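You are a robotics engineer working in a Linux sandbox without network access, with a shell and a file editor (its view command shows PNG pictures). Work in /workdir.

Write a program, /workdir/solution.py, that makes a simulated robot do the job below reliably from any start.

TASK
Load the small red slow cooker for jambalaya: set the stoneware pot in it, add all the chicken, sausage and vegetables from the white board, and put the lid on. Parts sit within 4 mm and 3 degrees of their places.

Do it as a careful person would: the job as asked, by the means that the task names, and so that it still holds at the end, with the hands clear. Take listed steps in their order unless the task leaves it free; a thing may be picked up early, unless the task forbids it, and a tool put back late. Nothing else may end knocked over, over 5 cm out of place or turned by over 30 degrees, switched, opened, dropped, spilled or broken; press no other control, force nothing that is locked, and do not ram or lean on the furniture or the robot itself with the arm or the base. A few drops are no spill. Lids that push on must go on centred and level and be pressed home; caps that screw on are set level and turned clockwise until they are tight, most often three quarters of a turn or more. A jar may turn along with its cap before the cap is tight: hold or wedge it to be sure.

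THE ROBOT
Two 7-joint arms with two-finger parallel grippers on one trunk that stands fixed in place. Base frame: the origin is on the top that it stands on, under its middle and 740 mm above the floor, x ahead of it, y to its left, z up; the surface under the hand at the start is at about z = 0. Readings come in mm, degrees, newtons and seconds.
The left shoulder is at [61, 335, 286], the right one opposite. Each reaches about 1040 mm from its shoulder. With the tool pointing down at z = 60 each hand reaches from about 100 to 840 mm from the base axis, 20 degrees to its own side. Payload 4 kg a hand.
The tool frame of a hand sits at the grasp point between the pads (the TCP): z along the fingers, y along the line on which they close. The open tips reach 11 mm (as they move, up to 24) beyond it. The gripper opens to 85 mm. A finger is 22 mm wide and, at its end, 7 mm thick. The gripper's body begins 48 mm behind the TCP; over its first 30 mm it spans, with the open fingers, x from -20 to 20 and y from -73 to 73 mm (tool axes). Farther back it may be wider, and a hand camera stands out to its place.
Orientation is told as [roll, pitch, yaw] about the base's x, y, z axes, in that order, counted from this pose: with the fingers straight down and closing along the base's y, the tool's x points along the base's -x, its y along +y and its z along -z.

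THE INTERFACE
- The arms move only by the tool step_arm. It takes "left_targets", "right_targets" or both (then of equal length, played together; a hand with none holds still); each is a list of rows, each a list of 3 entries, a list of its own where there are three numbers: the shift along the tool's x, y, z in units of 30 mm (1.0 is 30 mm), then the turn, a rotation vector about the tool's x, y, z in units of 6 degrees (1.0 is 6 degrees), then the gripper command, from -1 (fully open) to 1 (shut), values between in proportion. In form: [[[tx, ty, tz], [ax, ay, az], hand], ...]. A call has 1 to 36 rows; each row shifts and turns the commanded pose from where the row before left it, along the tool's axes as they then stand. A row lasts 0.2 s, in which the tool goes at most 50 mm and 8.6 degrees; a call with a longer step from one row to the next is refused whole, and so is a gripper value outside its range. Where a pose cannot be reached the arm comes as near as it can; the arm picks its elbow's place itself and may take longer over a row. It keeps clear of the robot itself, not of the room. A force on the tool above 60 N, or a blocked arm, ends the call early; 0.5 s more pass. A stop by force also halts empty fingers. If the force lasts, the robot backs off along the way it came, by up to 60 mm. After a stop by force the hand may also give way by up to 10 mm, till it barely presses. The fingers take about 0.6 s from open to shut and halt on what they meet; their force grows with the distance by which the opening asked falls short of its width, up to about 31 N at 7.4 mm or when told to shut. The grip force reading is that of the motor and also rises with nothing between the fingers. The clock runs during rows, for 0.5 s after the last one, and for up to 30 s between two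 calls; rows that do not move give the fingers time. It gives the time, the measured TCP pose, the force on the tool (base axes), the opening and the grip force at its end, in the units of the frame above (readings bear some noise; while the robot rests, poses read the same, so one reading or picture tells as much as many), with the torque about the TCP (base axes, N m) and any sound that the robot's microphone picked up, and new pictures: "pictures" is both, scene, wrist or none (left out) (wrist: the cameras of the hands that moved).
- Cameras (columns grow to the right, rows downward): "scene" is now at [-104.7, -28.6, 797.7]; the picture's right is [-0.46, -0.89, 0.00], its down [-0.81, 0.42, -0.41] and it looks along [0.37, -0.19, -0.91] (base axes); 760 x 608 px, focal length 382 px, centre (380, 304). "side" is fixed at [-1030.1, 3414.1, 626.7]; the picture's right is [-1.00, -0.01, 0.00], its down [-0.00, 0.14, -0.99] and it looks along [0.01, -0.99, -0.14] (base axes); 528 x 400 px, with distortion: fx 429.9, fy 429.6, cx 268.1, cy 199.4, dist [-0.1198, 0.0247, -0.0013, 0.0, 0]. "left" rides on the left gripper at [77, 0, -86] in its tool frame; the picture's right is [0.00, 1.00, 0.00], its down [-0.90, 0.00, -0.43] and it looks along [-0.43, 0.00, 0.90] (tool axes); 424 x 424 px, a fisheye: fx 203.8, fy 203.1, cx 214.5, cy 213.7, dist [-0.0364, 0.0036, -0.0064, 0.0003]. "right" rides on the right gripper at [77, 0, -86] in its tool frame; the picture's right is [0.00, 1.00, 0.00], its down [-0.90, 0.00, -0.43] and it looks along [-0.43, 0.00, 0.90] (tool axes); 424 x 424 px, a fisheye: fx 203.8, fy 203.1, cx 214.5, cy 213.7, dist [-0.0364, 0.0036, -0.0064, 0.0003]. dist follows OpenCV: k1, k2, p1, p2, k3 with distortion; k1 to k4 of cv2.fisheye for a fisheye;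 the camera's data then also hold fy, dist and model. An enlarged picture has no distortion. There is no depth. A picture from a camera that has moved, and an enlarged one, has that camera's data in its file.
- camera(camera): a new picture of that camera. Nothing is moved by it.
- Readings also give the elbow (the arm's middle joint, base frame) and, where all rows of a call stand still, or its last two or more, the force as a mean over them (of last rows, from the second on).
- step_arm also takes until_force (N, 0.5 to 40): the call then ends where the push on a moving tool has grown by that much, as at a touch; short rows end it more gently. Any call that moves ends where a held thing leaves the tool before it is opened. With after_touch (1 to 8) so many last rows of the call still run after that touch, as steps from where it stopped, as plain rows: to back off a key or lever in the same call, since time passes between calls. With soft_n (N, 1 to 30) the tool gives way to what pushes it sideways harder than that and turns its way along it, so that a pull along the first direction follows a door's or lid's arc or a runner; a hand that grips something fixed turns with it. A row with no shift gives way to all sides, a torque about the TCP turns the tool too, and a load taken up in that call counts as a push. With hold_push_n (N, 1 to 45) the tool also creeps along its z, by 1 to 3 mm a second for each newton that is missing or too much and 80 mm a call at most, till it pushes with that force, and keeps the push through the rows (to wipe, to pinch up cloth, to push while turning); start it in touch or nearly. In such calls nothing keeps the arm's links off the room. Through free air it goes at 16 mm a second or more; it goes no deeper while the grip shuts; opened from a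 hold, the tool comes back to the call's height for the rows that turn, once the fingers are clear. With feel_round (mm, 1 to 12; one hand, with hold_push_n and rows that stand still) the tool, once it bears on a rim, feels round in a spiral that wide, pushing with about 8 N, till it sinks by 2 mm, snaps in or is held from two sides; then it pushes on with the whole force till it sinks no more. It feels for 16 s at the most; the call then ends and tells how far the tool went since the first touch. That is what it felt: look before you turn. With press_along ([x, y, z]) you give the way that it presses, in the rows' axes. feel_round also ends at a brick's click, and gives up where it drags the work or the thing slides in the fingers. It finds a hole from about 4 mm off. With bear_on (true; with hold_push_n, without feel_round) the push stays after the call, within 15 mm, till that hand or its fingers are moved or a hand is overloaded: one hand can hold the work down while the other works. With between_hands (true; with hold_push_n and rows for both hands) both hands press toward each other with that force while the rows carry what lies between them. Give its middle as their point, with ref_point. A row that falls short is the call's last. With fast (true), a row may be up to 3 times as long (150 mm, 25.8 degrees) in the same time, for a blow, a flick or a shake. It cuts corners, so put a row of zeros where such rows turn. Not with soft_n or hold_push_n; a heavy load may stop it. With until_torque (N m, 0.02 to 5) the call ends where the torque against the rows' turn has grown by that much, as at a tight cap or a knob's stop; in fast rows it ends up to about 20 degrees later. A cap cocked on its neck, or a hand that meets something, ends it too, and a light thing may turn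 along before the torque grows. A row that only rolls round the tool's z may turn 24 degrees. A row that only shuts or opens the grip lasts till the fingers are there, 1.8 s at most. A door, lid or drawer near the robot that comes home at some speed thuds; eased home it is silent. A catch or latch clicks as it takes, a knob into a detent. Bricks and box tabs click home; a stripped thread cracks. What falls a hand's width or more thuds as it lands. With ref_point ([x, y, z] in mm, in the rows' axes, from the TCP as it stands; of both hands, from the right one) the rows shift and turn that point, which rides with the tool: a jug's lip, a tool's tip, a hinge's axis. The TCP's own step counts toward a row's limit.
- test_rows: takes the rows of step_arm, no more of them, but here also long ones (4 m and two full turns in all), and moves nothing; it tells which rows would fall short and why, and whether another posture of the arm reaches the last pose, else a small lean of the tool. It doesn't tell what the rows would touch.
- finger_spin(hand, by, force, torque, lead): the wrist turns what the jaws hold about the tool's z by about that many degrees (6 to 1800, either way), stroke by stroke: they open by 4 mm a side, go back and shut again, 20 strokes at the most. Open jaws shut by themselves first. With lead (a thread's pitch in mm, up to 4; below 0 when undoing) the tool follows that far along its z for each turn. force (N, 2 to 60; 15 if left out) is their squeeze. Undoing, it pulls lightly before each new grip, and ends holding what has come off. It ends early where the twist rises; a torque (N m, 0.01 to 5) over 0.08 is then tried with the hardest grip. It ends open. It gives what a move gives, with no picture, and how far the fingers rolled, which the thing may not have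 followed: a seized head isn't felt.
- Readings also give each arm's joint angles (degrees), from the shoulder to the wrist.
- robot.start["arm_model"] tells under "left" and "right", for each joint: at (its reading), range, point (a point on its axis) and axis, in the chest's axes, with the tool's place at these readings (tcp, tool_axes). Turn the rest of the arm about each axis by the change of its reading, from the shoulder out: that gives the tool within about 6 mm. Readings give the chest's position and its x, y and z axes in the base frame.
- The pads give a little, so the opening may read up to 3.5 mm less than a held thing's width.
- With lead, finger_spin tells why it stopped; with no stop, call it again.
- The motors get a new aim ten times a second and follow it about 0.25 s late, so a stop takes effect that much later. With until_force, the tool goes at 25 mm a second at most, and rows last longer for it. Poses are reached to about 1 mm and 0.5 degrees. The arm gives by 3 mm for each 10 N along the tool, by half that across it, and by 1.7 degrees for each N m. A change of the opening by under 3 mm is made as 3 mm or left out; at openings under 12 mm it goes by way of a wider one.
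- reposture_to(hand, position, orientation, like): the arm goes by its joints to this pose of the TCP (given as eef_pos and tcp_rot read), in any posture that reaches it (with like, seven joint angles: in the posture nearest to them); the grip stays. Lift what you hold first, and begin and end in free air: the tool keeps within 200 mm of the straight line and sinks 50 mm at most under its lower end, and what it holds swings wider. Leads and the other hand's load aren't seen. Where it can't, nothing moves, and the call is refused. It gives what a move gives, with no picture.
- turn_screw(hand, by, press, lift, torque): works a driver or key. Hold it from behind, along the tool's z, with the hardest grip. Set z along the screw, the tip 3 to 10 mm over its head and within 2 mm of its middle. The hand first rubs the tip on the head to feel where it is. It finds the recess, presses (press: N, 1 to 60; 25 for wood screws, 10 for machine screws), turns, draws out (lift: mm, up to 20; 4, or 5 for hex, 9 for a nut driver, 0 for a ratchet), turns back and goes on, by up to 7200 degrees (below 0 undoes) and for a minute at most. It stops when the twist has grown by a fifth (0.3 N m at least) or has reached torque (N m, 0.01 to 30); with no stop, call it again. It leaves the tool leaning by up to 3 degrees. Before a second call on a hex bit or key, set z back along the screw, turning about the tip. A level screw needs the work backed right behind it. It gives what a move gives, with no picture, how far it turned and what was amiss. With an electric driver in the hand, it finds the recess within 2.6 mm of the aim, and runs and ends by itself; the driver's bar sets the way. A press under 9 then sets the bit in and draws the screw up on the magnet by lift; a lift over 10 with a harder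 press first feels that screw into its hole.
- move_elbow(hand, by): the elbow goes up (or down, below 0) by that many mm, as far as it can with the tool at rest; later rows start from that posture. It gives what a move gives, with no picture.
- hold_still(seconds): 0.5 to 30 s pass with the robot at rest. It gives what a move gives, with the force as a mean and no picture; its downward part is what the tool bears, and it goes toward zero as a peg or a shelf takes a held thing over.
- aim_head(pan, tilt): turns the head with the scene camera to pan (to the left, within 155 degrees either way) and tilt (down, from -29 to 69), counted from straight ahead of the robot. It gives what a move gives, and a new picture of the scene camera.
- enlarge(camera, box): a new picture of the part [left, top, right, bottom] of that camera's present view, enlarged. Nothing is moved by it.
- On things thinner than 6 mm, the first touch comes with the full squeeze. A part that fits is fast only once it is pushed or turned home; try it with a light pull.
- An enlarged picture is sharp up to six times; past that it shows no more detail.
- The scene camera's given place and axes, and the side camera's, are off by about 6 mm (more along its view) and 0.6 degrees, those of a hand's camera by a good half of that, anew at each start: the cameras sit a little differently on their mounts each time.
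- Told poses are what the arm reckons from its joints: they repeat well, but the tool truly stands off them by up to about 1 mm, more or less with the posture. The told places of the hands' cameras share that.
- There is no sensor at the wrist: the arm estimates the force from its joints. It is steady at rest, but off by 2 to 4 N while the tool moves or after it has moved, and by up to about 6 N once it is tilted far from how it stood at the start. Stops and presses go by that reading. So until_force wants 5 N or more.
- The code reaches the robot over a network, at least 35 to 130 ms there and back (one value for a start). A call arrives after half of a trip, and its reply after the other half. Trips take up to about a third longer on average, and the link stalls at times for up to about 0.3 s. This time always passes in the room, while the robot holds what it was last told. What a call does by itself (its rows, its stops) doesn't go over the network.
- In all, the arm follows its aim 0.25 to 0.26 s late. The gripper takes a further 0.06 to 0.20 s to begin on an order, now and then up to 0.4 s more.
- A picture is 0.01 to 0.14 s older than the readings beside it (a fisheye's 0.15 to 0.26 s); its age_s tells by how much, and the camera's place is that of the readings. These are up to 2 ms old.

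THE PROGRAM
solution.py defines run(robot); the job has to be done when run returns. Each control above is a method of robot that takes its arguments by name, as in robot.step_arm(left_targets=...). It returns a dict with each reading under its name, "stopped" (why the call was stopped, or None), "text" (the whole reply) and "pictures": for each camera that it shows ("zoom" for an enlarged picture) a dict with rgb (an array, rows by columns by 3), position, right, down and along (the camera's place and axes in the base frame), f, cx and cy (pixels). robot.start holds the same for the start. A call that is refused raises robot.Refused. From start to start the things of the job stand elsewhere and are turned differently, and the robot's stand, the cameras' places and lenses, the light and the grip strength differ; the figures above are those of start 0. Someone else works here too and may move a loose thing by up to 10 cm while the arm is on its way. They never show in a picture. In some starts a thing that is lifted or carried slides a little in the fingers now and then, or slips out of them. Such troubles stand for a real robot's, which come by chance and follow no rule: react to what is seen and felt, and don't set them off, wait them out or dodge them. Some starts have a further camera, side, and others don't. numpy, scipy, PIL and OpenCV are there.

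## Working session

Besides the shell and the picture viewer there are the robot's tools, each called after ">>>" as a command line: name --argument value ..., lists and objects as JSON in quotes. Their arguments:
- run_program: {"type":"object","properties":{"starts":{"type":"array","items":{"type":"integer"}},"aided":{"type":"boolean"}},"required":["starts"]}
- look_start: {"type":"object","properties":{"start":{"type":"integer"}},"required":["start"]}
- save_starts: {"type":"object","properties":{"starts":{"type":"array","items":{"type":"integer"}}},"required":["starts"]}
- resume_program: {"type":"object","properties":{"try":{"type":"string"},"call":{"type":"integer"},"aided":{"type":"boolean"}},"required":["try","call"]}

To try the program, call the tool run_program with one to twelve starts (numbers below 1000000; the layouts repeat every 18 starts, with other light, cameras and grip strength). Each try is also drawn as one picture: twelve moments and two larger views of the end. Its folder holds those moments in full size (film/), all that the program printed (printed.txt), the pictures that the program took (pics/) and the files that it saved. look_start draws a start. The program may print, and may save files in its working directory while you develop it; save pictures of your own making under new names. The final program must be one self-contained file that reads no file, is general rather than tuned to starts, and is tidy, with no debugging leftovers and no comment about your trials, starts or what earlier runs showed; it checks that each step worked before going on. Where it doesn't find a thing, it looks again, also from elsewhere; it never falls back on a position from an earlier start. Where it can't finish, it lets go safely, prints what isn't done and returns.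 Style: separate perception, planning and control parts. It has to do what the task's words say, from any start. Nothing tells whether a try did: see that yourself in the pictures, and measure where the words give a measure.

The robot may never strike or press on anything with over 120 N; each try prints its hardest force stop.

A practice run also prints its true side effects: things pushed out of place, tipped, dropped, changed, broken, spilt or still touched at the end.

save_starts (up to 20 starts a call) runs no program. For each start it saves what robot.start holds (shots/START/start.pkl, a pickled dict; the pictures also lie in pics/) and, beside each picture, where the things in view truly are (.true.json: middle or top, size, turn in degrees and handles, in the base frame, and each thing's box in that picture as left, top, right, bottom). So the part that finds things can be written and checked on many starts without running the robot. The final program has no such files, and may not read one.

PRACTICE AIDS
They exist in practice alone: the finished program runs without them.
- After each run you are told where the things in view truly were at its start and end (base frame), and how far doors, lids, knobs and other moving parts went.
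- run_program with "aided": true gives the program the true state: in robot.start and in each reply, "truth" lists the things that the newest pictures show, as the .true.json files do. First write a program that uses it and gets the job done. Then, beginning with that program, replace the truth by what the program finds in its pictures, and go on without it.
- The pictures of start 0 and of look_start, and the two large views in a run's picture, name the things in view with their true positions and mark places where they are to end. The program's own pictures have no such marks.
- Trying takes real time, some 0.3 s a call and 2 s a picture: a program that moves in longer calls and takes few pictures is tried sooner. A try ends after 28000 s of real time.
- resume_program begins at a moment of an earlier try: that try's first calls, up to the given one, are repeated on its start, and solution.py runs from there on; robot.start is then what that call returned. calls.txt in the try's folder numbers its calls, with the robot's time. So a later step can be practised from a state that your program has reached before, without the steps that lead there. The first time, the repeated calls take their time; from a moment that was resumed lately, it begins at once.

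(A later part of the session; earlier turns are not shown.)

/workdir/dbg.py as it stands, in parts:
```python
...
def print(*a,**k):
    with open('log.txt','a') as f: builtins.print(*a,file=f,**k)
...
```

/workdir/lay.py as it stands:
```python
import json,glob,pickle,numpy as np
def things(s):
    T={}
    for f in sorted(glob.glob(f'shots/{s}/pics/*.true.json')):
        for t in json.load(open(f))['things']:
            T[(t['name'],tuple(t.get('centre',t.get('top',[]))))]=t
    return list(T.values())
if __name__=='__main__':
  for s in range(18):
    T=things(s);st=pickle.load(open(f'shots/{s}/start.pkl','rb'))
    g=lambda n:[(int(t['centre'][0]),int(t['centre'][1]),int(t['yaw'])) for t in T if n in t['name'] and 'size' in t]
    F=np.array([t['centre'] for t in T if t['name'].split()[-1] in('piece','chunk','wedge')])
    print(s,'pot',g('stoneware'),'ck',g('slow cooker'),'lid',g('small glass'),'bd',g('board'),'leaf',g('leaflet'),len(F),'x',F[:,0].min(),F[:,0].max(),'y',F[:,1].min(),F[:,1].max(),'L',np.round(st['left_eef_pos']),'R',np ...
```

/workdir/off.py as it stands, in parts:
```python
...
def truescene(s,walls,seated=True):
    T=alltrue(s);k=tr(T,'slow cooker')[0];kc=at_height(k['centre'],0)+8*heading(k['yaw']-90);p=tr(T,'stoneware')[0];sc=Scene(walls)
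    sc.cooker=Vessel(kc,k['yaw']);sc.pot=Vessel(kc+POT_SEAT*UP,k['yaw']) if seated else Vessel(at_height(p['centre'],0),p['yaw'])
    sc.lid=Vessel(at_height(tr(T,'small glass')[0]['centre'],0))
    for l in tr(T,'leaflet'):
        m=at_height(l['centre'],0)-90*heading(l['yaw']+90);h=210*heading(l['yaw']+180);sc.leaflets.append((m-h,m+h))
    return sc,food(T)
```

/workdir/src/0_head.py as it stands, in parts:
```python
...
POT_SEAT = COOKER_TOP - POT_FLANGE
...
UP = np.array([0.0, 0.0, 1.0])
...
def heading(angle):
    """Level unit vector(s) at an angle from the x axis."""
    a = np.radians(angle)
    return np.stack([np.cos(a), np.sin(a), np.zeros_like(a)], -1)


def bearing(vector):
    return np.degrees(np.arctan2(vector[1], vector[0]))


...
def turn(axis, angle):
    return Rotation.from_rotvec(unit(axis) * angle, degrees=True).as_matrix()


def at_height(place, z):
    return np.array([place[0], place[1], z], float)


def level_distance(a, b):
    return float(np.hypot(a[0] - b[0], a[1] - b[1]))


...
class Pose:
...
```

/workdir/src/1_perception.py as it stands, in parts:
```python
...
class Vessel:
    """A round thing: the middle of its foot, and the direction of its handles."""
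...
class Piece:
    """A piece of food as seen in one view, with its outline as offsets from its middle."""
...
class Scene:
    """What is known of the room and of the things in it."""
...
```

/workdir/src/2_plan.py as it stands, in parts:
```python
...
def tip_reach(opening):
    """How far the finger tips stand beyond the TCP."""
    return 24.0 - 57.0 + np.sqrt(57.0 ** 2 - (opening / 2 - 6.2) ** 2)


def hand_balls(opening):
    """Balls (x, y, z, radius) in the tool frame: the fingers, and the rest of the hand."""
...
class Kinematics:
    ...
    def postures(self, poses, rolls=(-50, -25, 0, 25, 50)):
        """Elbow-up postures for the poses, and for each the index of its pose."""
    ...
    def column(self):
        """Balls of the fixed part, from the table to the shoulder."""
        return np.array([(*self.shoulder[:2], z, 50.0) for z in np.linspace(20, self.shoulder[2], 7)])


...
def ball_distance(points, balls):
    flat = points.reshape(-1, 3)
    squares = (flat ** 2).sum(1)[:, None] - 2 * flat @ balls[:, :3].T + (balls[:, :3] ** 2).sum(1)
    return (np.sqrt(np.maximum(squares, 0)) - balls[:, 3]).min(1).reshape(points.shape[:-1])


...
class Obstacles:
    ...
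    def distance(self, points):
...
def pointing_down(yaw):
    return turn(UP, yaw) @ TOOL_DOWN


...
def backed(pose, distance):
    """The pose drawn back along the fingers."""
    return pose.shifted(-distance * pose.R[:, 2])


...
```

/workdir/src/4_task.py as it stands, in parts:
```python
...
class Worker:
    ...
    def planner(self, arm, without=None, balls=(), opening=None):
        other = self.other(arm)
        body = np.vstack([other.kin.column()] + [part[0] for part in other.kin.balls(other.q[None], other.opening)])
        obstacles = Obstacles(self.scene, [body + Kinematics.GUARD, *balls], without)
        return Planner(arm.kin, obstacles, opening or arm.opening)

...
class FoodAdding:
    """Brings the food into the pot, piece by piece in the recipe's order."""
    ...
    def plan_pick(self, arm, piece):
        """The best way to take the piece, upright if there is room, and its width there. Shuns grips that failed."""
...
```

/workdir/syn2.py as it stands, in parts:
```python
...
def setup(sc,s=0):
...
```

View /workdir/runs/060_start320/film.png

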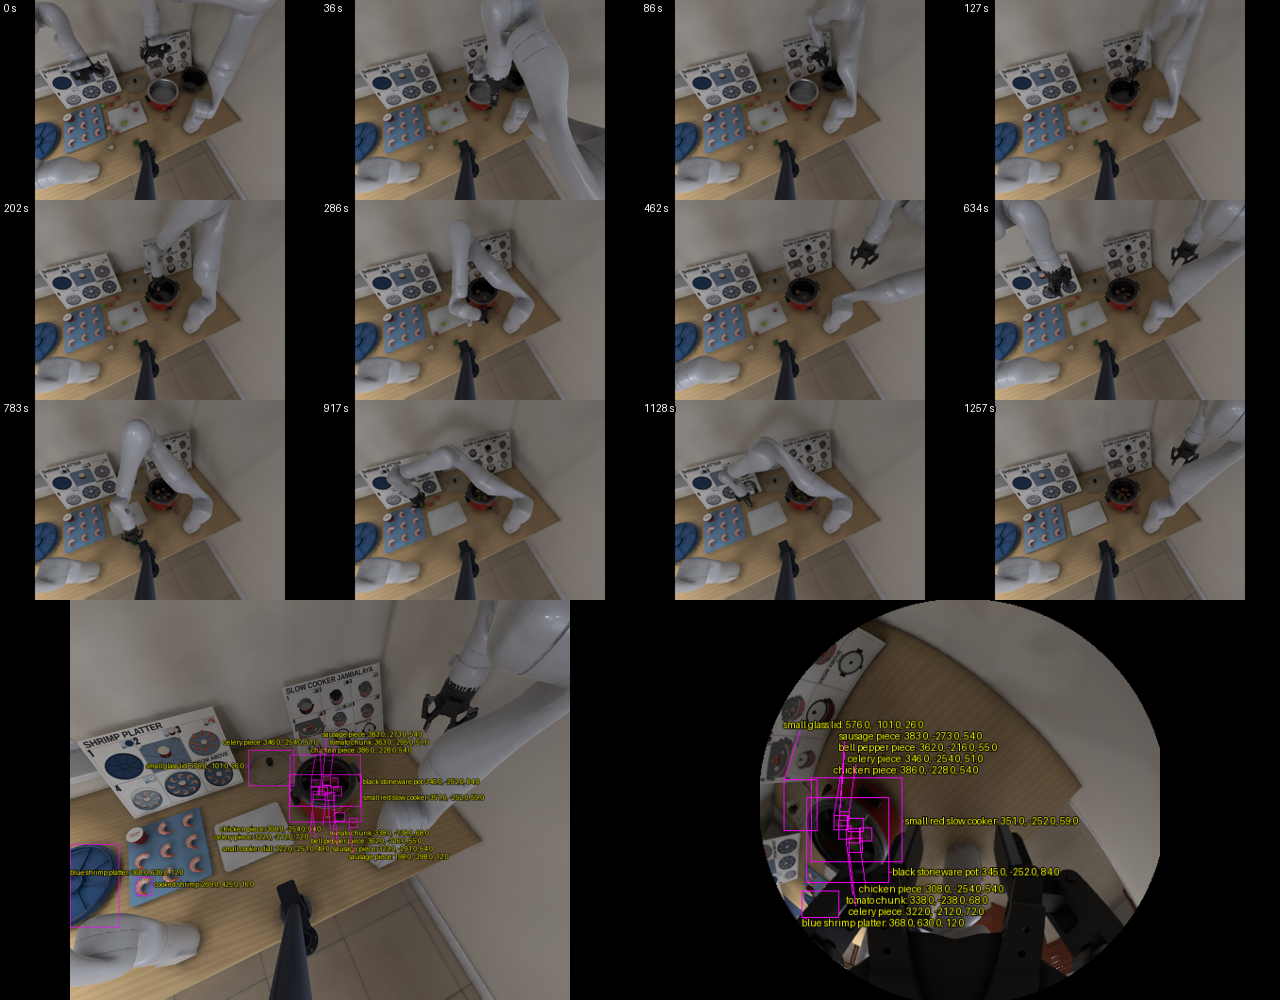

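```bash
cd /workdir && python - <<'E'
import cv2,numpy as np,glob
fs=sorted(glob.glob('runs/060_start320/film/*.png'))
im=[cv2.imread(f) for f in fs];print(im[0].shape)
h,w=im[0].shape[:2]
cr=[cv2.resize(i[int(.4*h):int(.75*h),int(.4*w):int(.8*w)],None,fx=1.4,fy=1.4,interpolation=cv2.INTER_CUBIC) for i in (im[3],im[4],im[5],im[6],im[7],im[11])]
cv2.imwrite('h.png',np.vstack([np.hstack(cr[:3]),np.hstack(cr[3:])]))
E
awk '$2>255 && $2<470' runs/060_start320/calls.txt | awk '{printf "%s:%s:%s ",$1,$2,substr($4,1,4)}' | fold -w 200; ls runs/060_start320/pics | grep png | sort -n | tr '\n' ' ' | fold -w 200; cat dbg.py; ls syn*.py; cat syn7.py
```

```text
(400, 640, 3)
148:257.1:step 149:258.2:hold 150:258.2:came 151:259.6:step 152:262.1:step 153:263.4:step 154:264.8:step 155:266.1:step 156:267.5:step 157:268.8:step 158:270.2:step 159:271.9:step 160:273.3:step 161:2
74.6:step 162:276.0:step 163:277.3:step 164:278.7:step 165:280.2:step 166:281.8:step 167:283.2:step 168:285.1:step 169:286.5:step 170:287.8:step 171:289.2:step 172:290.7:step 173:292.1:step 174:293.4:
step 175:295.0:step 176:296.5:step 177:297.9:step 178:299.2:step 179:300.6:step 180:301.9:step 181:303.2:step 182:304.6:step 183:306.0:step 184:307.3:step 185:309.1:step 186:310.4:step 187:312.1:step 
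188:313.5:step 189:314.9:step 190:316.4:step 191:317.8:step 192:319.1:step 193:320.4:step 194:321.8:step 195:323.2:step 196:324.9:step 197:326.3:step 198:327.8:step 199:329.1:step 200:330.5:step 201:3
31.9:step 202:333.2:step 203:334.7:step 204:336.5:step 205:343.2:step 206:344.2:hold 207:344.3:came 208:348.9:step 209:351.5:repo 210:353.9:repo 211:356.5:repo 212:358.9:repo 213:360.0:step 214:361.1:
hold 215:361.1:came 216:364.2:step 217:365.2:hold 218:365.3:came 219:366.7:step 220:372.9:step 221:375.5:repo 222:378.0:repo 223:380.6:repo 224:383.2:repo 225:386.2:repo 226:389.1:repo 227:392.0:repo 
228:393.1:step 229:394.2:hold 230:394.2:came 231:395.2:step 232:406.6:step 233:409.7:repo 234:412.5:repo 235:415.2:repo 236:417.9:repo 237:418.7:step 238:419.8:hold 239:419.8:came 240:420.8:step 241:4
27.6:step 242:429.9:repo 243:432.2:repo 244:434.5:repo 245:436.8:repo 246:438.0:step 247:439.0:hold 248:439.1:came 249:440.1:step 250:447.9:step 251:449.0:hold 252:449.0:came 253:450.0:step 254:462.0:
step 255:464.6:repo 256:467.1:repo 257:469.6:repo 000_left.png 000_right.png 000_scene.png 000_side.png 009_left.png 013_left.png 016_left.png 020_left.png 028_right.png 031_right.png 035_right.png 038_right.png 042_right.png 046_right.png 050_right.
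png 053_right.png 057_right.png 061_right.png 065_right.png 070_right.png 083_right.png 096_right.png 108_right.png 111_right.png 116_right.png 143_right.png 152_right.png 157_right.png 168_right.png 
177_right.png 182_right.png 244_right.png 253_left.png 256_left.png 269_right.png 279_left.png 289_left.png 293_left.png 303_right.png 308_right.png 312_right.png 343_right.png 352_right.png 356_right
.png 392_right.png 401_left.png 404_left.png 407_left.png 410_left.png 418_right.png 421_right.png 424_right.png 427_right.png 431_left.png 435_left.png 438_left.png 441_left.png 445_right.png 448_rig
ht.png 451_right.png 454_right.png 457_right.png 461_right.png 464_right.png 468_right.png 487_right.png 497_right.png 501_right.png 526_right.png 534_right.png 539_right.png 567_right.png 576_right.p
ng 580_right.png 609_right.png 612_right.png 616_right.png 638_right.png 647_right.png 651_right.png 690_right.png 698_right.png 702_right.png 727_right.png 730_right.png 734_right.png 763_right.png 7
66_right.png 801_right.png 810_left.png 813_left.png 816_left.png 819_left.png 825_right.png 828_right.png 831_right.png 834_right.png 837_right.png 841_right.png np.set_printoptions(precision=1,suppress=True,linewidth=200,legacy='1.25')
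STD=('time_s','left_','right_','chest','head pan','stops so')
def extra(r): return ' | '.join(l for l in r['text'].split('\n') if not l.startswith(STD) and 'joints allow' not in l)
def show(a,tag=''):
    r=a.link.latest;h=a.side
    print(tag,h[0],r['time_s'],r[h+'_eef_pos'],r[h+'_tcp_rot'],'err',np.round(a.aim.gap(a.pose),1),'F',r[h+'_force'],'M',r[h+'_moment'],'w',r[h+'_gripper_width'],'q',np.round(r[h+'_joint angles']).astype(int))
def truth(r,name):
    t=r.get('truth',[]);t=t['things'] if isinstance(t,dict) else t
    return [a for a in t if name in a['name'] and 'size' in a]
def watch(link,control,reply):
    link.n=getattr(link,'n',0)+1
    if reply.get("pictures"): link.seen=reply;link.pics=getattr(link,"pics",[])+[link.n]
    x=extra(reply) if control!='camera' else ''
    if x and 'as much as was asked' not in x: print('    !',link.n,control,x[:260])
def check(job,what,v):
    r=job.link.seen;n={'cooker':'slow cooker','pot':'stoneware','lid':'small glass','piece':''}[what]
    T=truth(r,n);out=f'  {what} {v.centre} {getattr(v,"yaw",None) and round(v.yaw,1)}'
    if T:
        t=min(T,key=lambda t:level_distance(t['centre'],v.centre));c=np.array(t['centre'],float)
        if what=='cooker': c=c+8*heading(t['yaw']-90)
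        out+=f" TRUE {t['name']} err {(v.centre-c)[:2]} z {t['foot_top_z']} yaw {t['yaw']} tilt {t['tilt']}"
        if getattr(v,'yaw',None) is not None: out+=f" yawerr {wrap(v.yaw-t['yaw'],180):.1f}"
    if T or what!='piece': print(out)
def report(job):
    s=job.scene;print('SURVEY t',job.link.latest['time_s'],s.walls,'leaf',[np.r_[a[:2],b[:2]].round() for a,b in s.leaflets],*[(n,getattr(s,n) and getattr(s,n).centre) for n in('cooker','pot','lid')])
    print('   ',len(s.food),*[f'{p.kind}({p.centre[0]:.0f},{p.centre[1]:.0f})' for p in sorted(s.food,key=lambda p:p.kind)])
import builtins
def print(*a,**k):
    with open('log.txt','a') as f: builtins.print(*a,file=f,**k)
import sys
_add=FoodAdding.add
def _logged(self,*a):
    try: _add(self,*a)
    except Failure as f: print('FAILED piece',f);raise
FoodAdding.add=_logged
syn.py
syn2.py
syn3.py
syn4.py
syn5.py
syn6.py
syn7.py
syn8.py
import syn
from syn import *
O={0:(256,98),1:(306,148),2:(306,-102),3:(256,48),4:(306,-2),5:(306,-2),6:(256,48),7:(306,98),8:(306,-2),9:(306,98),10:(306,-2),11:(256,-2),12:(306,148),13:(306,-2),14:(306,48),15:(306,98),16:(306,198),17:(306,-302)}
def moved(n):
    s=n%18;r=np.random.default_rng(n);o=np.array([*O[s],0.]);sc,F=truescene(s,(o[0]+435,o[1]-745),seated=False)
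    ys=[(a[1]+b[1])/2-o[1] for a,b in sc.leaflets]
    for c,have in((o+[336,187,0],any(y>0 for y in ys)),(o+[325,-495,0],any(y<0 for y in ys))):
        if not have: m=c-90*heading(0);h=210*heading(90);sc.leaflets.append((m-h,m+h))
    what=['pot','pot','lid','cooker'][n//18%4];t=getattr(sc,what);c0=t.centre.copy();rad={'pot':112,'lid':98,'cooker':120}[what]
    ob=Obstacles(sc,[np.array([(61,y,z,50.) for y in(-335,335) for z in(20,60,100)])],without=t)
    for _ in range(200):
        t.centre=c0+r.uniform(50,100)*heading(r.uniform(0,360))
        ring=t.centre+rad*heading(np.arange(0,360,10.))+10*UP
        if ob.distance(np.vstack([ring,ring+80*UP*(what!='lid')])).min()>18 and np.hypot(*np.maximum(np.abs(t.centre-o)[:2]-[110,110],0))>rad: break
    else: t.centre=c0
    if t.yaw is not None: t.yaw+=r.uniform(-25,25)
    print(what,(t.centre-c0)[:2].round(),'lid',sc.lid.centre[:2].round(),end=' ')
    return o,sc
syn.layout=moved
if __name__=='__main__':
  for n in eval(sys.argv[1]):
    try: trial(n)
    except Exception as e: print(n,'EXC',repr(e),flush=True)
```

View /workdir/h.png

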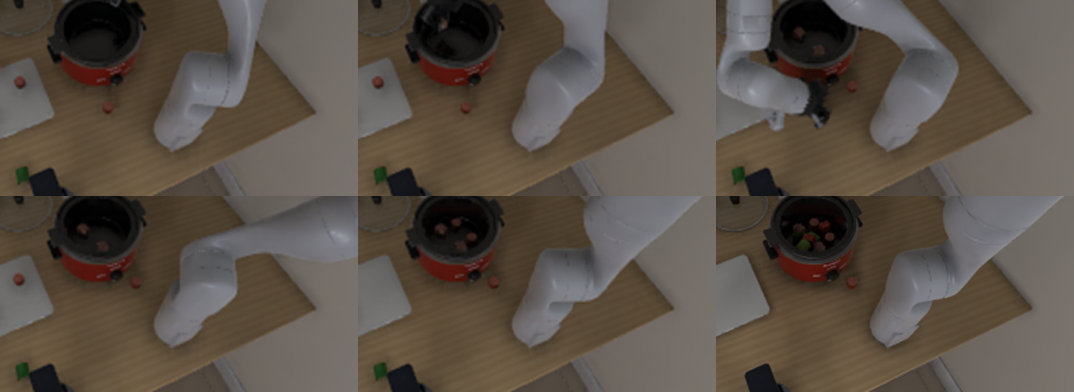

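```bash
cd /workdir && cat syn.py; echo -----; cat syn5.py; echo -----; cat syn8.py; echo ----; cat ed.py; cat lg.sh; ls shots | tr '\n' ' '; ls *.py | tr '\n' ' '
```

```text
import sys
from off import *
import off
G=off.__dict__
class Fake:
    Refused=RuntimeError
    def __init__(s,st):
        s.start=st;s.kin={h:Kinematics(st,h) for h in SIDES};s.q={h:np.array(st[h+'_joint angles'],float) for h in SIDES};s.w={h:85. for h in SIDES}
    def reply(s):
        r={'stopped':None,'text':''}
        for h in SIDES:
            p=s.kin[h].pose(s.q[h]);r[h+'_eef_pos']=p.p;r[h+'_tcp_rot']=Rotation.from_matrix(p.R@TOOL_DOWN).as_euler('xyz',degrees=True)
            r[h+'_joint angles']=s.q[h];r[h+'_gripper_width']=s.w[h];r[h+'_grasp_force']=0
        return r
    def step_arm(s,**k):
        for h in SIDES:
            if h+'_targets' in k:
                p=s.kin[h].pose(s.q[h])
                for t,a,g in k[h+'_targets']:
                    p=Pose(p.p+p.R@np.array(t)*30,p.R@Rotation.from_rotvec(np.array(a)*6,degrees=True).as_matrix())
                    s.q[h]=s.kin[h].settle(s.q[h][None],p.p[None],p.R[None],3)[0][0];s.w[h]=(1-g)*42.5
        return s.reply()
    def reposture_to(s,hand,position,orientation,like): s.q[hand]=np.array(like);return s.reply()
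    def hold_still(s,**k): return s.reply()
class V:
    def __init__(s,arm): p=arm.pose;s.eye=p.p+p.R@CAMERA_AT;s.R=p.R
Arm.look=lambda a:V(a)
G['read_ground']=lambda v,p:(0,0)
def layout(n):
    r=np.random.default_rng(n)
    o=np.array([r.choice([256,306,306]),r.choice([-302,-252,-202,-152,-102,-52,-2,48,98,148,198,248]),0.])
    while True:
        wild=r.random()<.6
        k=o+[r.uniform(-85,50) if wild else 42,r.uniform(-305,-280),0];ky=r.uniform(-180,180) if wild else -90
        p=o+[r.uniform(-125,85),r.uniform(-632,-565),0];l=o+[r.uniform(220,300),r.uniform(-160,-120),0]
        ok=lambda a,m:np.hypot(*a[:2])>m+70 and level_distance(a,[61,-335])>m+60
        if level_distance(k,p)>280 and level_distance(k,l)>232 and ok(k,130) and ok(p,127): break
    sc=Scene((o[0]+435,o[1]-745));sc.cooker=Vessel(k,ky);sc.pot=Vessel(p,r.uniform(-180,180));sc.lid=Vessel(l)
    for c,yaw in((o+[336,187,0],-90),(o+[r.uniform(305,336),r.uniform(-517,-475),0],r.uniform(-96,-85))):
        m=c-90*heading(yaw+90);h=210*heading(yaw+180);sc.leaflets.append((m-h,m+h))
    F=[]
    while len(F)<7:
        c=o+[r.uniform(-265,200),r.uniform(-410,200),FOOD_MIDDLE]
        if c[0]<3 or np.hypot(*c[:2])<93 or level_distance(c,[61,-335])<130 or level_distance(c,[61,335])<130: continue
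        if level_distance(c,k)<165 or level_distance(c,l)<135 or level_distance(c,p)<165 or any(level_distance(c,f.centre)<48 for f in F): continue
        out=(heading(r.uniform(0,90)+np.arange(4)*90)*19)[:,:2]
        F.append(Piece('x',c,out,None))
    sc.food=F
    return o,sc
def trial(n):
    o,sc=layout(n);st=dict(start(n%18));W=Worker(Fake(st));W.scene=sc;notes=[]
    base=(306,98)
    # start from the parked posture
    for a in W.arms:
        az=np.sign(a.kin.shoulder[1])*70.;q,_=a.kin.postures([Pose(at_height(a.kin.shoulder+290*heading(az),330),pointing_down(az+180))],rolls=(0,))
        W.link.robot.q[a.side]=q[0]
    W.link.call('hold_still')
    for a in W.arms: a.aim=a.pose;W.parked.add(a)
    def go(a,plan,tag,upto=None,low=0):
        if plan is None: notes.append(tag+' NONE');return False
        if plan.score<low: notes.append(f'{tag} {plan.score:.0f}')
        W.begin(a,plan);a.move(*plan.route[1:upto]);return True
    eyes=[];xs,y=[170,420],330.
    while not os.environ.get('POT'):
        for x in xs:
            v=W.look_at(W.arms[int(y<-60)],np.array([x,y,0]),470,leans=(0,),safe=330)
            eyes+=[v.eye] if v else []
        last=sc.walls[1]+180
        if y<last+60: break
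        xs,y=xs[::-1],max(y-230,last)
    fx=W.fixtures(without=sc.lid)
    for f in sc.food*bool(eyes):
        if not fx.in_the_open(f.centre): notes.append(f'notopen {f.centre[:2].round()}')
        elif not any(np.degrees(np.arctan2(level_distance(e,f.centre),455))<36 and fx.in_sight(e,f.centre) for e in eyes): notes.append(f'unseen {f.centre[:2].round()}')
    a=W.main=min(W.arms,key=lambda arm:level_distance(arm.kin.shoulder,sc.pot.centre))
    top=sc.cooker.centre+116*UP;across,aside=W.yaws_across(a,top),110*heading(sc.cooker.yaw)
    got=[bool(W.look_at(a,top+s,d,y,leans=(0,))) for s,d,y in((0,225,across),(aside,285,ALL_YAWS),(-aside,285,ALL_YAWS),(0,225,across+180))]
    if not all(got): notes.append(f'round {np.array(got,int)}')
    if not W.look_at(a,sc.pot.centre+POT_TOP*UP,245): notes.append('potlook NONE')
    a.grip(50);pl=PotSetting(W).plan_carry(a);go(a,pl,'pot',low=-5)
    miss=wrap(sc.pot.yaw+bearing(pl.route[8].p-sc.cooker.centre)-bearing(pl.route[1].p-sc.pot.centre)-sc.cooker.yaw,180) if pl else 0
    if abs(miss)>1: notes.append(f'(askew {miss:.0f})')
    p0=sc.pot;sc.pot=Vessel(sc.cooker.centre+POT_SEAT*UP,sc.cooker.yaw+3+miss)
    if not W.look_at(a,sc.pot.centre+POT_TOP*UP,245): notes.append('seatlook NONE')
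    while abs(wrap(sc.pot.yaw-sc.cooker.yaw,180))>1:
        a.grip(66);go(a,W.planner(a,without=sc.pot).choose(a.q,*lug_routes(sc.pot,sc.cooker),fingers=False),'lug',low=-5)
        sc.pot.yaw-=np.clip(wrap(sc.pot.yaw-sc.cooker.yaw,180),-38,38);W.look_at(a,sc.pot.centre+POT_TOP*UP,245)
    if os.environ.get('POT'): sc.food=[]
    FA=FoodAdding(W)
    for f in list(sc.food):
        why=[]
        for b in FA.arms_for(f):
            try:
                if not W.look_at(b,f.centre,220): raise Failure('look')
                b.grip(50);plan,_=FA.plan_pick(b,f);go(b,plan,f'pick {f.centre[:2].round()}',low=-12);b.grip(25)
                W.begin(b,W.plan_to(b,hover_poses(sc.pot)))
                go(b,FA.plan_drop(b,np.zeros((0,3)),37),'drop',low=-99);b.move(backed(b.aim,100));break
            except Failure as e: why.append(b.side+' '+str(e)[:28])
        else: notes.append(f'PIECE NONE {f.centre[:2].round()} {why}');why=[]
        if why: notes.append(f'second {f.centre[:2].round()} {why}')
        sc.food.remove(f)
    if not a.kin.reaches(hover_poses(sc.lid)).any(): a=W.other(a);notes.append('(other arm lid)')
    W.look_at(a,sc.pot.centre+POT_TOP*UP,245)
    if not W.look_at(a,sc.lid.centre,240): notes.append('lidlook NONE')
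    a.grip(55);go(a,W.planner(a,without=sc.lid).choose(a.q,*lid_routes(sc.lid,sc.pot)),'lid',low=-5)
    print(n,'o',o[:2],'K',sc.cooker.centre[:2].round(),round(sc.cooker.yaw),'P',p0.centre[:2].round(),round(p0.yaw),'|','; '.join(notes),flush=True)
if __name__=='__main__':
    for n in eval(sys.argv[1]):
        try: trial(n)
        except Exception as e: print(n,'EXC',repr(e),flush=True)
-----
from syn2 import *
for n in eval(sys.argv[1]):
    o,sc=layout(n);W=setup(sc,n%18);a=W.main;pl=W.planner(a,without=sc.pot)
    routes,costs=pot_routes(sc.pot,sc.cooker)
    print(n,'K',sc.cooker.centre[:2].round(),round(sc.cooker.yaw),'P',sc.pot.centre[:2].round(),round(sc.pot.yaw),'leaf',np.round(sc.leaflets[1])[:,:2].ravel())
    leads=[r[0].shifted(UP*max(SAFE_HEIGHT-r[0].p[2],0)) for r in routes]
    q,idx=a.kin.postures(leads);rooms=[pl.room(q)]
    for k in range(len(routes[0])):
        q,r=pl.follow(q,[[routes[i][k]] for i in idx],False);rooms.append(r)
    R=np.clip(np.array(rooms).T,-99,99);order=np.argsort(-(R.min(1)+(R>1).sum(1)));seen=[]
    for j in order:
        r=routes[idx[j]];key=(round(bearing(r[1].p-sc.pot.centre)),round(bearing(r[8].p-sc.cooker.centre)),int(np.sign(r[1].R[2,1])))
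        if key in seen: continue
        seen.append(key);print('   ',key,R[j].round().astype(int))
        if len(seen)>3: break
-----
from syn2 import *
import syn7
for s in eval(sys.argv[1]):
    o=np.array([*syn7.O[s],0.]);sc,F=truescene(s,(o[0]+435,o[1]-745));W=setup(sc,s);FA=FoodAdding(W);q0=dict(W.link.robot.q)
    eyes=[]
    for shift in(0,-110,60,-50):
        xs,y,E=[170+.4*shift,420+.4*shift],330.+shift,[]
        while True:
            E+=[np.array([x,y,470]) for x in xs];last=sc.walls[1]+180
            if y<last+60: break
            y=max(y-230,last)
        eyes.append(E)
    fx=W.fixtures(without=sc.lid);print('layout',s,sc.cooker.centre,'az 30..210')
    for r in(128,136,146,160):
        line=f'  {r} '
        for az in range(30,211,15):
            c=sc.cooker.centre+r*heading(az)+15*UP;c[2]+=sc.floor_at(c)
            f=Piece('x',c,(heading(az+20+np.arange(4)*90)*18)[:,:2],None);sc.food=[f]
            def sees(e):
                beyond=c+(c-e)*15/(e[2]-c[2])
                return fx.in_sight(e,c) and np.degrees(np.arctan2(level_distance(e,c),455))<36 and level_distance(beyond,sc.cooker.centre)>COOKER_R+10
            v='O' if not fx.in_the_open(c) else ''.join('v' if any(map(sees,E)) else '-' for E in eyes[1:3])
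            best=None
            for a in W.arms:
                try: p=FA.plan_pick(a,f)[0];best=max(best or -99,p.score)
                except Failure: pass
            line+=f'{v:>3}{"  X" if best is None else f"{best:3.0f}"}|'
        print(line,flush=True)
----
def sub(f,a,b):
    p='/workdir/src/'+f;s=open(p).read();assert s.count(a)==1,(f,a,s.count(a));open(p,'w').write(s.replace(a,b))
H,P,L,C,T='0_head.py','1_perception.py','2_plan.py','3_control.py','4_task.py'
#!/bin/sh
# lg.sh run-prefix: the notable lines of each log
for d in /workdir/runs/$1_*; do echo "== $(basename $d)"; grep -h "${2:-FAILED\|  !\|not confirmed\|Stopped\|Not done\|may not\|not seen going\|^end\|begin path}" $d/log.txt | cut -c1-${W:-170}; done
0 1 10 11 12 13 14 15 16 17 18 19 2 20 21 22 23 24 25 26 27 28 29 3 30 31 32 33 34 35 36 37 38 39 4 40 41 42 43 44 45 46 47 48 49 5 50 51 52 53 6 7 70 71 8 88 89 9 col.py core.py dbg.py ed.py exp.py exp0.py hov.py kin.py lay.py lp.py mont.py off.py pic.py pl.py pl2.py potview.py solution.py summ.py syn.py syn2.py syn3.py syn4.py syn5.py syn6.py syn7.py syn8.py t1.py t10.py t11.py t12.py t13.py t14.py t15.py t16.py t17.py t18.py t2.py t3.py t4.py t5.py t6.py t7.py t8.py t9.py tools.py xlib.py 
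```

>>> save_starts --starts '[320]'

```text
shots/320: start.pkl, pics/000_scene.true.json, pics/000_right.true.json, pics/000_left.true.json, pics/000_side.true.json
```

```bash
cd /workdir && cat syn2.py off.py; cp -r src src_bak_060; cat > g1.py <<'E'
from syn2 import *
import syn7
s=320;o=np.array([306,48,0.])
sc,F=truescene(s,(o[0]+435,o[1]-745));W=setup(sc,s);FA=FoodAdding(W)
print(sc.cooker,sc.pot)
c=np.array([198,-298,15.]);f=Piece('x',c,(heading(np.arange(0,360,30.))*13)[:,:2],None);sc.food=[f]
for a in W.arms:
    try: print(a.side,FA.plan_pick(a,f)[0].score)
    except Failure as e: print(a.side,e)
    for op in (50,36):
        pl=W.planner(a,opening=op);res=[]
        poses=[];keys=[]
        for yaw,pitch,roll in itertools.product(range(0,360,10),range(-75,76,7),range(-60,61,10)):
            R=turn(heading(yaw+90),pitch)@turn(heading(yaw),roll)@pointing_down(yaw)
            if R[2,2]>-0.2: continue
            dip=11*abs(R[2,0])+(13+18)*abs(R[2,1])
            tips=at_height(c,0)+11*R[:,2]*[1,1,0]+(2.5+dip)*UP
            poses.append(backed(Pose(tips,R),tip_reach(20)));keys.append((yaw,pitch,roll))
        q,idx=a.kin.postures(poses,rolls=(-70,-50,-25,0,25,50,70))
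        room=np.concatenate([pl.room(q[i:i+500]) for i in range(0,len(q),500)]) if len(q) else []
        print(a.side,op,len(poses),len(q))
        for lim in(0,10,20,60):
            k=[j for j in np.argsort(-room) if abs(keys[idx[j]][2])<=lim][:3]
            for j in k: print('   roll<=',lim,keys[idx[j]],round(room[j],1),q[j].round(),poses[idx[j]].R[:,2].round(2))
E
python g1.py
```

```text
from syn import *
def setup(sc,s=0):
    W=Worker(Fake(dict(start(s))));W.scene=sc
    for a in W.arms:
        az=np.sign(a.kin.shoulder[1])*70.;q,_=a.kin.postures([Pose(at_height(a.kin.shoulder+290*heading(az),330),pointing_down(az+180))],rolls=(0,))
        W.link.robot.q[a.side]=q[0]
    W.link.call('hold_still')
    for a in W.arms: a.aim=a.pose;W.parked.add(a);a.grip(50)
    W.main=W.arms[1]
    return W
if __name__=='__main__':
  for n,xy in((62,(184,-290)),(77,(174,-260)),(86,(179,-262)),(29,(166,-479))):
    o,sc=layout(n);sc.pot=Vessel(sc.cooker.centre+POT_SEAT*UP,sc.cooker.yaw);f=min(sc.food,key=lambda f:level_distance(f.centre,xy));W=setup(sc,n%18)
    print(n,sc.cooker.centre,f.centre,'outline yaw',round(bearing(f.outline[0])+45))
    for a in W.arms:
        pl=W.planner(a);best=[]
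        for yaw in range(0,360,15):
            for pitch in(-55,-42,-30,-15,0,15,30,42,55):
                for roll in(-20,-10,0,10,20):
                    R=turn(heading(yaw+90),pitch)@turn(heading(yaw),roll)@pointing_down(yaw)
                    best.append((yaw,pitch,roll,backed(Pose(at_height(f.centre,8),R),tip_reach(20))))
        q,i=a.kin.postures([b[3] for b in best])
        if not len(q): print('  ',a.side,'no posture');continue
        r=pl.room(q);k=np.argsort(-r);seen=[]
        for j in k:
            if best[i[j]][:3] not in [s[0] for s in seen]: seen.append((best[i[j]][:3],round(r[j])))
            if len(seen)>11: break
        print('  ',a.side,seen)
import numpy as np,cv2,os,pickle,json,glob,time
exec(''.join(l for n in('0_head','1_perception','2_plan','3_control','4_task') for l in open(f'/workdir/src/{n}.py') if os.environ.get('D') and 'print' in l or not l.rstrip().endswith('#D')))
from lay import things
np.set_printoptions(precision=1,suppress=True,linewidth=200)
STARTS=sorted(int(s) for s in os.listdir('/workdir/shots'))
def start(s): return pickle.load(open(f'/workdir/shots/{s}/start.pkl','rb'))
def alltrue(s):
    T={}
    for k in STARTS:
        if k%18==s%18:
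            for t in things(k):
                if 'size' in t and not any(n==t['name'] and np.linalg.norm(np.array(c)-t['centre'])<6 for n,c in T): T[(t['name'],tuple(t['centre']))]=t
    return list(T.values())
def tr(T,n): return [t for t in T if n in t['name']]
def paint(c):
    l=np.nan_to_num(c,nan=-5)+[4.5,0,-.33]
    return np.clip(np.exp(l@np.linalg.inv(COLOUR_AXES).T),0,255).astype(np.uint8)[::-1,::-1,::-1].copy()
def loadpic(f):
    d=json.load(open(f.replace('.png','.json')));d['rgb']=cv2.imread(f)[:,:,::-1].copy();return d
def loadrun(d):
    s=int(d.split('start')[-1]);cams={h:Camera() for h in SIDES};out=[]
    fs=[f for f in sorted(glob.glob(d+'/pics/*.png'),key=lambda f:int(os.path.basename(f).split('_')[0])) if f.endswith(('left.png','right.png'))]
    m=json.load(open(d+'/meta.json'));tags=['start']*2+m['tags']
    for f,t in zip(fs,tags):
        h='left' if 'left' in f else 'right';v=View(loadpic(f),cams[h]);v.tag=t;v.side=h;v.file=f;out.append(v)
    return s,out,m['things']
RUNS=[d for d in sorted(glob.glob('/workdir/runs/01[123]_*')) if os.path.exists(d+'/meta.json')]
def food(T): return [t for t in T if t['name'].split()[-1] in('piece','chunk','wedge')]
class FakeRobot:
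    Refused=RuntimeError
    def __init__(s,st): s.start=st
def truescene(s,walls,seated=True):
    T=alltrue(s);k=tr(T,'slow cooker')[0];kc=at_height(k['centre'],0)+8*heading(k['yaw']-90);p=tr(T,'stoneware')[0];sc=Scene(walls)
    sc.cooker=Vessel(kc,k['yaw']);sc.pot=Vessel(kc+POT_SEAT*UP,k['yaw']) if seated else Vessel(at_height(p['centre'],0),p['yaw'])
    sc.lid=Vessel(at_height(tr(T,'small glass')[0]['centre'],0))
    for l in tr(T,'leaflet'):
        m=at_height(l['centre'],0)-90*heading(l['yaw']+90);h=210*heading(l['yaw']+180);sc.leaflets.append((m-h,m+h))
    return sc,food(T)
Vessel(centre=array([ 343., -252.,    0.]), yaw=-90.0) Vessel(centre=array([ 343., -252.,   36.]), yaw=-90.0)
left there is no free way to the piece
left 50 9864 26355
   roll<= 0 (70, -5, 0) -10.0 [79. 65. -0. 50.  3. 70. 30.] [ 0.   0.1 -1. ]
   roll<= 0 (70, -5, 0) -10.0 [ 88.  66.  25.  50. -21.  72.  42.] [ 0.   0.1 -1. ]
   roll<= 0 (70, -5, 0) -10.0 [ 70.  67. -25.  49.  27.  73.  19.] [ 0.   0.1 -1. ]
   roll<= 10 (50, -12, 10) -5.8 [ 79.  80.   0.  15.   3. 100.  50.] [-0.   0.3 -1. ]
   roll<= 10 (50, -12, 10) -5.8 [ 82.  80.  25.  15. -21. 101.  54.] [-0.   0.3 -1. ]
   roll<= 10 (50, -12, 10) -5.8 [ 76.  81. -25.  14.  27. 101.  47.] [-0.   0.3 -1. ]
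   roll<= 20 (170, 23, 20) -1.4 [  85.   49.   -0.   95.   60.   18. -126.] [ 0.3 -0.4 -0.9]
   roll<= 20 (170, 23, 20) -1.4 [  51.   73.  -69.   94.  106.   70. -136.] [ 0.3 -0.4 -0.9]
   roll<= 20 (170, 23, 20) -1.4 [  57.   62.  -49.   94.   95.   52. -139.] [ 0.3 -0.4 -0.9]
   roll<= 60 (0, -26, -40) 3.9 [ 86.  50.   0. 111. 145.  31. -39.] [ 0.3 -0.6 -0.7]
   roll<= 60 (0, -26, -40) 3.9 [ 46.  79. -69. 110. 135.  75.  19.] [ 0.3 -0.6 -0.7]
   roll<= 60 (0, -26, -40) 3.9 [ 69.  54. -25. 111. 134.  43. -15.] [ 0.3 -0.6 -0.7]
left 36 9864 26355
   roll<= 0 (80, -12, 0) -9.8 [80. 73.  0. 32.  4. 86. 20.] [ 0.   0.2 -1. ]
   roll<= 0 (80, -12, 0) -9.8 [ 86.  73.  25.  33. -19.  87.  27.] [ 0.   0.2 -1. ]
   roll<= 0 (80, -12, 0) -9.8 [ 74.  75. -25.  32.  27.  88.  13.] [ 0.   0.2 -1. ]
   roll<= 10 (50, -12, 10) -5.8 [ 79.  80.   0.  15.   3. 100.  50.] [-0.   0.3 -1. ]
   roll<= 10 (50, -12, 10) -5.8 [ 82.  80.  25.  15. -21. 101.  54.] [-0.   0.3 -1. ]
   roll<= 10 (50, -12, 10) -5.8 [ 76.  81. -25.  14.  27. 101.  47.] [-0.   0.3 -1. ]
   roll<= 20 (170, 23, 20) -1.4 [  85.   49.   -0.   95.   60.   18. -126.] [ 0.3 -0.4 -0.9]
   roll<= 20 (170, 23, 20) -1.4 [  51.   73.  -69.   94.  106.   70. -136.] [ 0.3 -0.4 -0.9]
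   roll<= 20 (170, 23, 20) -1.4 [  57.   62.  -49.   94.   95.   52. -139.] [ 0.3 -0.4 -0.9]
   roll<= 60 (0, -26, -40) 6.6 [ 86.  50.   0. 111. 145.  31. -39.] [ 0.3 -0.6 -0.7]
   roll<= 60 (0, -26, -40) 6.6 [ 46.  79. -69. 110. 135.  75.  19.] [ 0.3 -0.6 -0.7]
   roll<= 60 (0, -26, -40) 6.6 [ 69.  54. -25. 111. 134.  43. -15.] [ 0.3 -0.6 -0.7]
right there is no free way to the piece
right 50 9864 26295
   roll<= 0 (270, 58, 0) 3.0 [ -23.   77.   51.  137.  -57.   85. -130.] [ 0.   0.8 -0.5]
   roll<= 0 (270, 58, 0) 3.0 [ -41.   64.   25.  136.  -51.   61. -147.] [ 0.   0.8 -0.5]
   roll<= 0 (280, 58, 0) -6.0 [ -15.   75.   51.  133.  -55.   85. -133.] [-0.1  0.8 -0.5]
   roll<= 10 (280, 58, 10) 4.0 [ -24.   77.   51.  137.  -57.   85. -123.] [ 0.   0.8 -0.5]
   roll<= 10 (280, 58, 10) 4.0 [ -42.   64.   25.  137.  -51.   61. -140.] [ 0.   0.8 -0.5]
   roll<= 10 (260, 58, -10) 3.6 [ -21.   76.   51.  136.  -56.   85. -137.] [-0.   0.8 -0.5]
   roll<= 20 (280, 58, 10) 4.0 [ -24.   77.   51.  137.  -57.   85. -123.] [ 0.   0.8 -0.5]
   roll<= 20 (280, 58, 10) 4.0 [ -42.   64.   25.  137.  -51.   61. -140.] [ 0.   0.8 -0.5]
   roll<= 20 (260, 58, -10) 3.6 [ -21.   76.   51.  136.  -56.   85. -137.] [-0.   0.8 -0.5]
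   roll<= 60 (280, 58, 10) 4.0 [ -24.   77.   51.  137.  -57.   85. -123.] [ 0.   0.8 -0.5]
   roll<= 60 (280, 58, 10) 4.0 [ -42.   64.   25.  137.  -51.   61. -140.] [ 0.   0.8 -0.5]
   roll<= 60 (260, 58, -10) 3.6 [ -21.   76.   51.  136.  -56.   85. -137.] [-0.   0.8 -0.5]
right 36 9864 26295
   roll<= 0 (270, 58, 0) 3.0 [ -23.   77.   51.  137.  -57.   85. -130.] [ 0.   0.8 -0.5]
   roll<= 0 (270, 58, 0) 3.0 [ -41.   64.   25.  136.  -51.   61. -147.] [ 0.   0.8 -0.5]
   roll<= 0 (280, 58, 0) -0.5 [ -15.   75.   51.  133.  -55.   85. -133.] [-0.1  0.8 -0.5]
   roll<= 10 (280, 58, 10) 4.2 [ -24.   77.   51.  137.  -57.   85. -123.] [ 0.   0.8 -0.5]
   roll<= 10 (260, 58, -10) 4.2 [ -21.   76.   51.  136.  -56.   85. -137.] [-0.   0.8 -0.5]
   roll<= 10 (280, 58, 10) 4.2 [ -42.   64.   25.  137.  -51.   61. -140.] [ 0.   0.8 -0.5]
   roll<= 20 (250, 51, -20) 6.6 [  -7.   88.   71.  139.  -56.  103. -134.] [-0.1  0.8 -0.6]
   roll<= 20 (250, 51, -20) 6.6 [ -18.   70.   51.  138.  -56.   80. -149.] [-0.1  0.8 -0.6]
   roll<= 20 (280, 58, 10) 4.2 [ -24.   77.   51.  137.  -57.   85. -123.] [ 0.   0.8 -0.5]
   roll<= 60 (250, 51, -20) 6.6 [  -7.   88.   71.  139.  -56.  103. -134.] [-0.1  0.8 -0.6]
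   roll<= 60 (250, 51, -20) 6.6 [ -18.   70.   51.  138.  -56.   80. -149.] [-0.1  0.8 -0.6]
   roll<= 60 (240, 44, -30) 6.6 [  -3.   83.   71.  139.  -55.   99. -149.] [-0.1  0.8 -0.6]
```

```bash
cd /workdir && cat > g2.py <<'E'
from syn2 import *
def scene(k,yaw=-90):
    o=np.array([306,k[1]+290,0.]);sc=Scene((o[0]+435,o[1]-745));sc.cooker=Vessel(at_height(k,0),yaw);sc.pot=Vessel(at_height(k,POT_SEAT),yaw)
    sc.lid=Vessel(o+[260,-145,0])
    for c in(o+[336,187,0],o+[325,-495,0]):
        m=c-90*heading(0);h=210*heading(90);sc.leaflets.append((m-h,m+h))
    return sc
K=list(itertools.product(np.arange(0,360,7.5),range(-72,73,6),range(-20,21,10)))
RS=np.array([turn(heading(y+90),p)@turn(heading(y),r)@pointing_down(y) for y,p,r in K])
def dense(W,a,c,op,width=27):
    pl=W.planner(a,opening=op)
    dip=11*abs(RS[:,2,0])+(op/2+7)*abs(RS[:,2,1])
    P=at_height(c,0)+11*RS[:,:,2]*[1,1,0]+(2.5+dip)[:,None]*UP-tip_reach(20)*RS[:,:,2]
    tips,hand=hand_balls(op);wrist=np.array([(0,0,-175,58.)]);B=np.vstack([tips,hand,wrist])
    X=P[:,None]+B[:,:3]@RS.transpose(0,2,1)
    free=pl.obstacles.distance(X)-B[:,3];free[:,len(tips):]=np.minimum(free[:,len(tips):],X[:,len(tips):,2]-20-B[len(tips):,3])
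    free=np.minimum(free.min(1),(ball_distance(X,a.kin.column())-B[:,3]-12).min(1))
    k=np.argsort(-free)[:250]
    q,idx=a.kin.postures([Pose(P[i],RS[i]) for i in k],rolls=(-70,-50,-25,0,25,50,70))
    if not len(q): return -99,None
    r=pl.room(q);j=r.argmax();return r[j],K[k[idx[j]]]
if __name__=='__main__':
  for k in eval(sys.argv[1]):
    sc=scene(k);W=setup(sc,0);FA=FoodAdding(W);a0=bearing(np.array([61,-335])-k);print('cooker',k,'gap',round(level_distance(k,(61,-335))-164),'az',round(a0%360))
    for r in(140,152,165,180):
        line=f' {r} '
        for da in range(-40,41,10):
            c=sc.cooker.centre+r*heading(a0+da)+15*UP
            if level_distance(c,(61,-335))<90: line+='      .      |';continue
            f=Piece('x',c,(heading(np.arange(0,360,30.))*13.5)[:,:2],None);sc.food=[f];now=''
            for a in W.arms:
                try: FA.plan_pick(a,f);now+=a.side[0]
                except Failure: now+='-'
            line+=f' {now} '+' '.join(f'{dense(W,a,c,40)[0]:4.0f}' for a in W.arms)+'|'
        print(line,flush=True)
E
(timeout 560 python g2.py "[(343,-252),(348,-290)]" > a.txt 2>&1 &  timeout 560 python g2.py "[(298,-240),(348,-190)]" > b.txt 2>&1; wait); cat a.txt b.txt
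```

```text
cooker (343, -252) gap 130 az 196
 140  lr   14   10| l-   14    9| l-   11    3| --    6   -7| --   -2   -2| --   -3   -1| --  -23    3| -r  -99   10| -r  -42   14|
 152  lr   21   19| lr   21   15| l-   16    8| l-   10   -1| --    1    4| -r    1    9| -r  -99   13| -r  -99   16| -r  -99   19|
cooker (298, -240) gap 91 az 202
 140  lr   14    8| l-    9    6| --    4   -0| --   -7  -12| --   -9   -5| --   -9   -1| --  -99    4| --  -99    7| -r  -99   14|
 152  lr   21   16| l-   16   12| --    3   -0| --   -5   -9| --  -13   -3| --  -13    8| -r  -99   12| --  -99   14| -r  -99   17|
```

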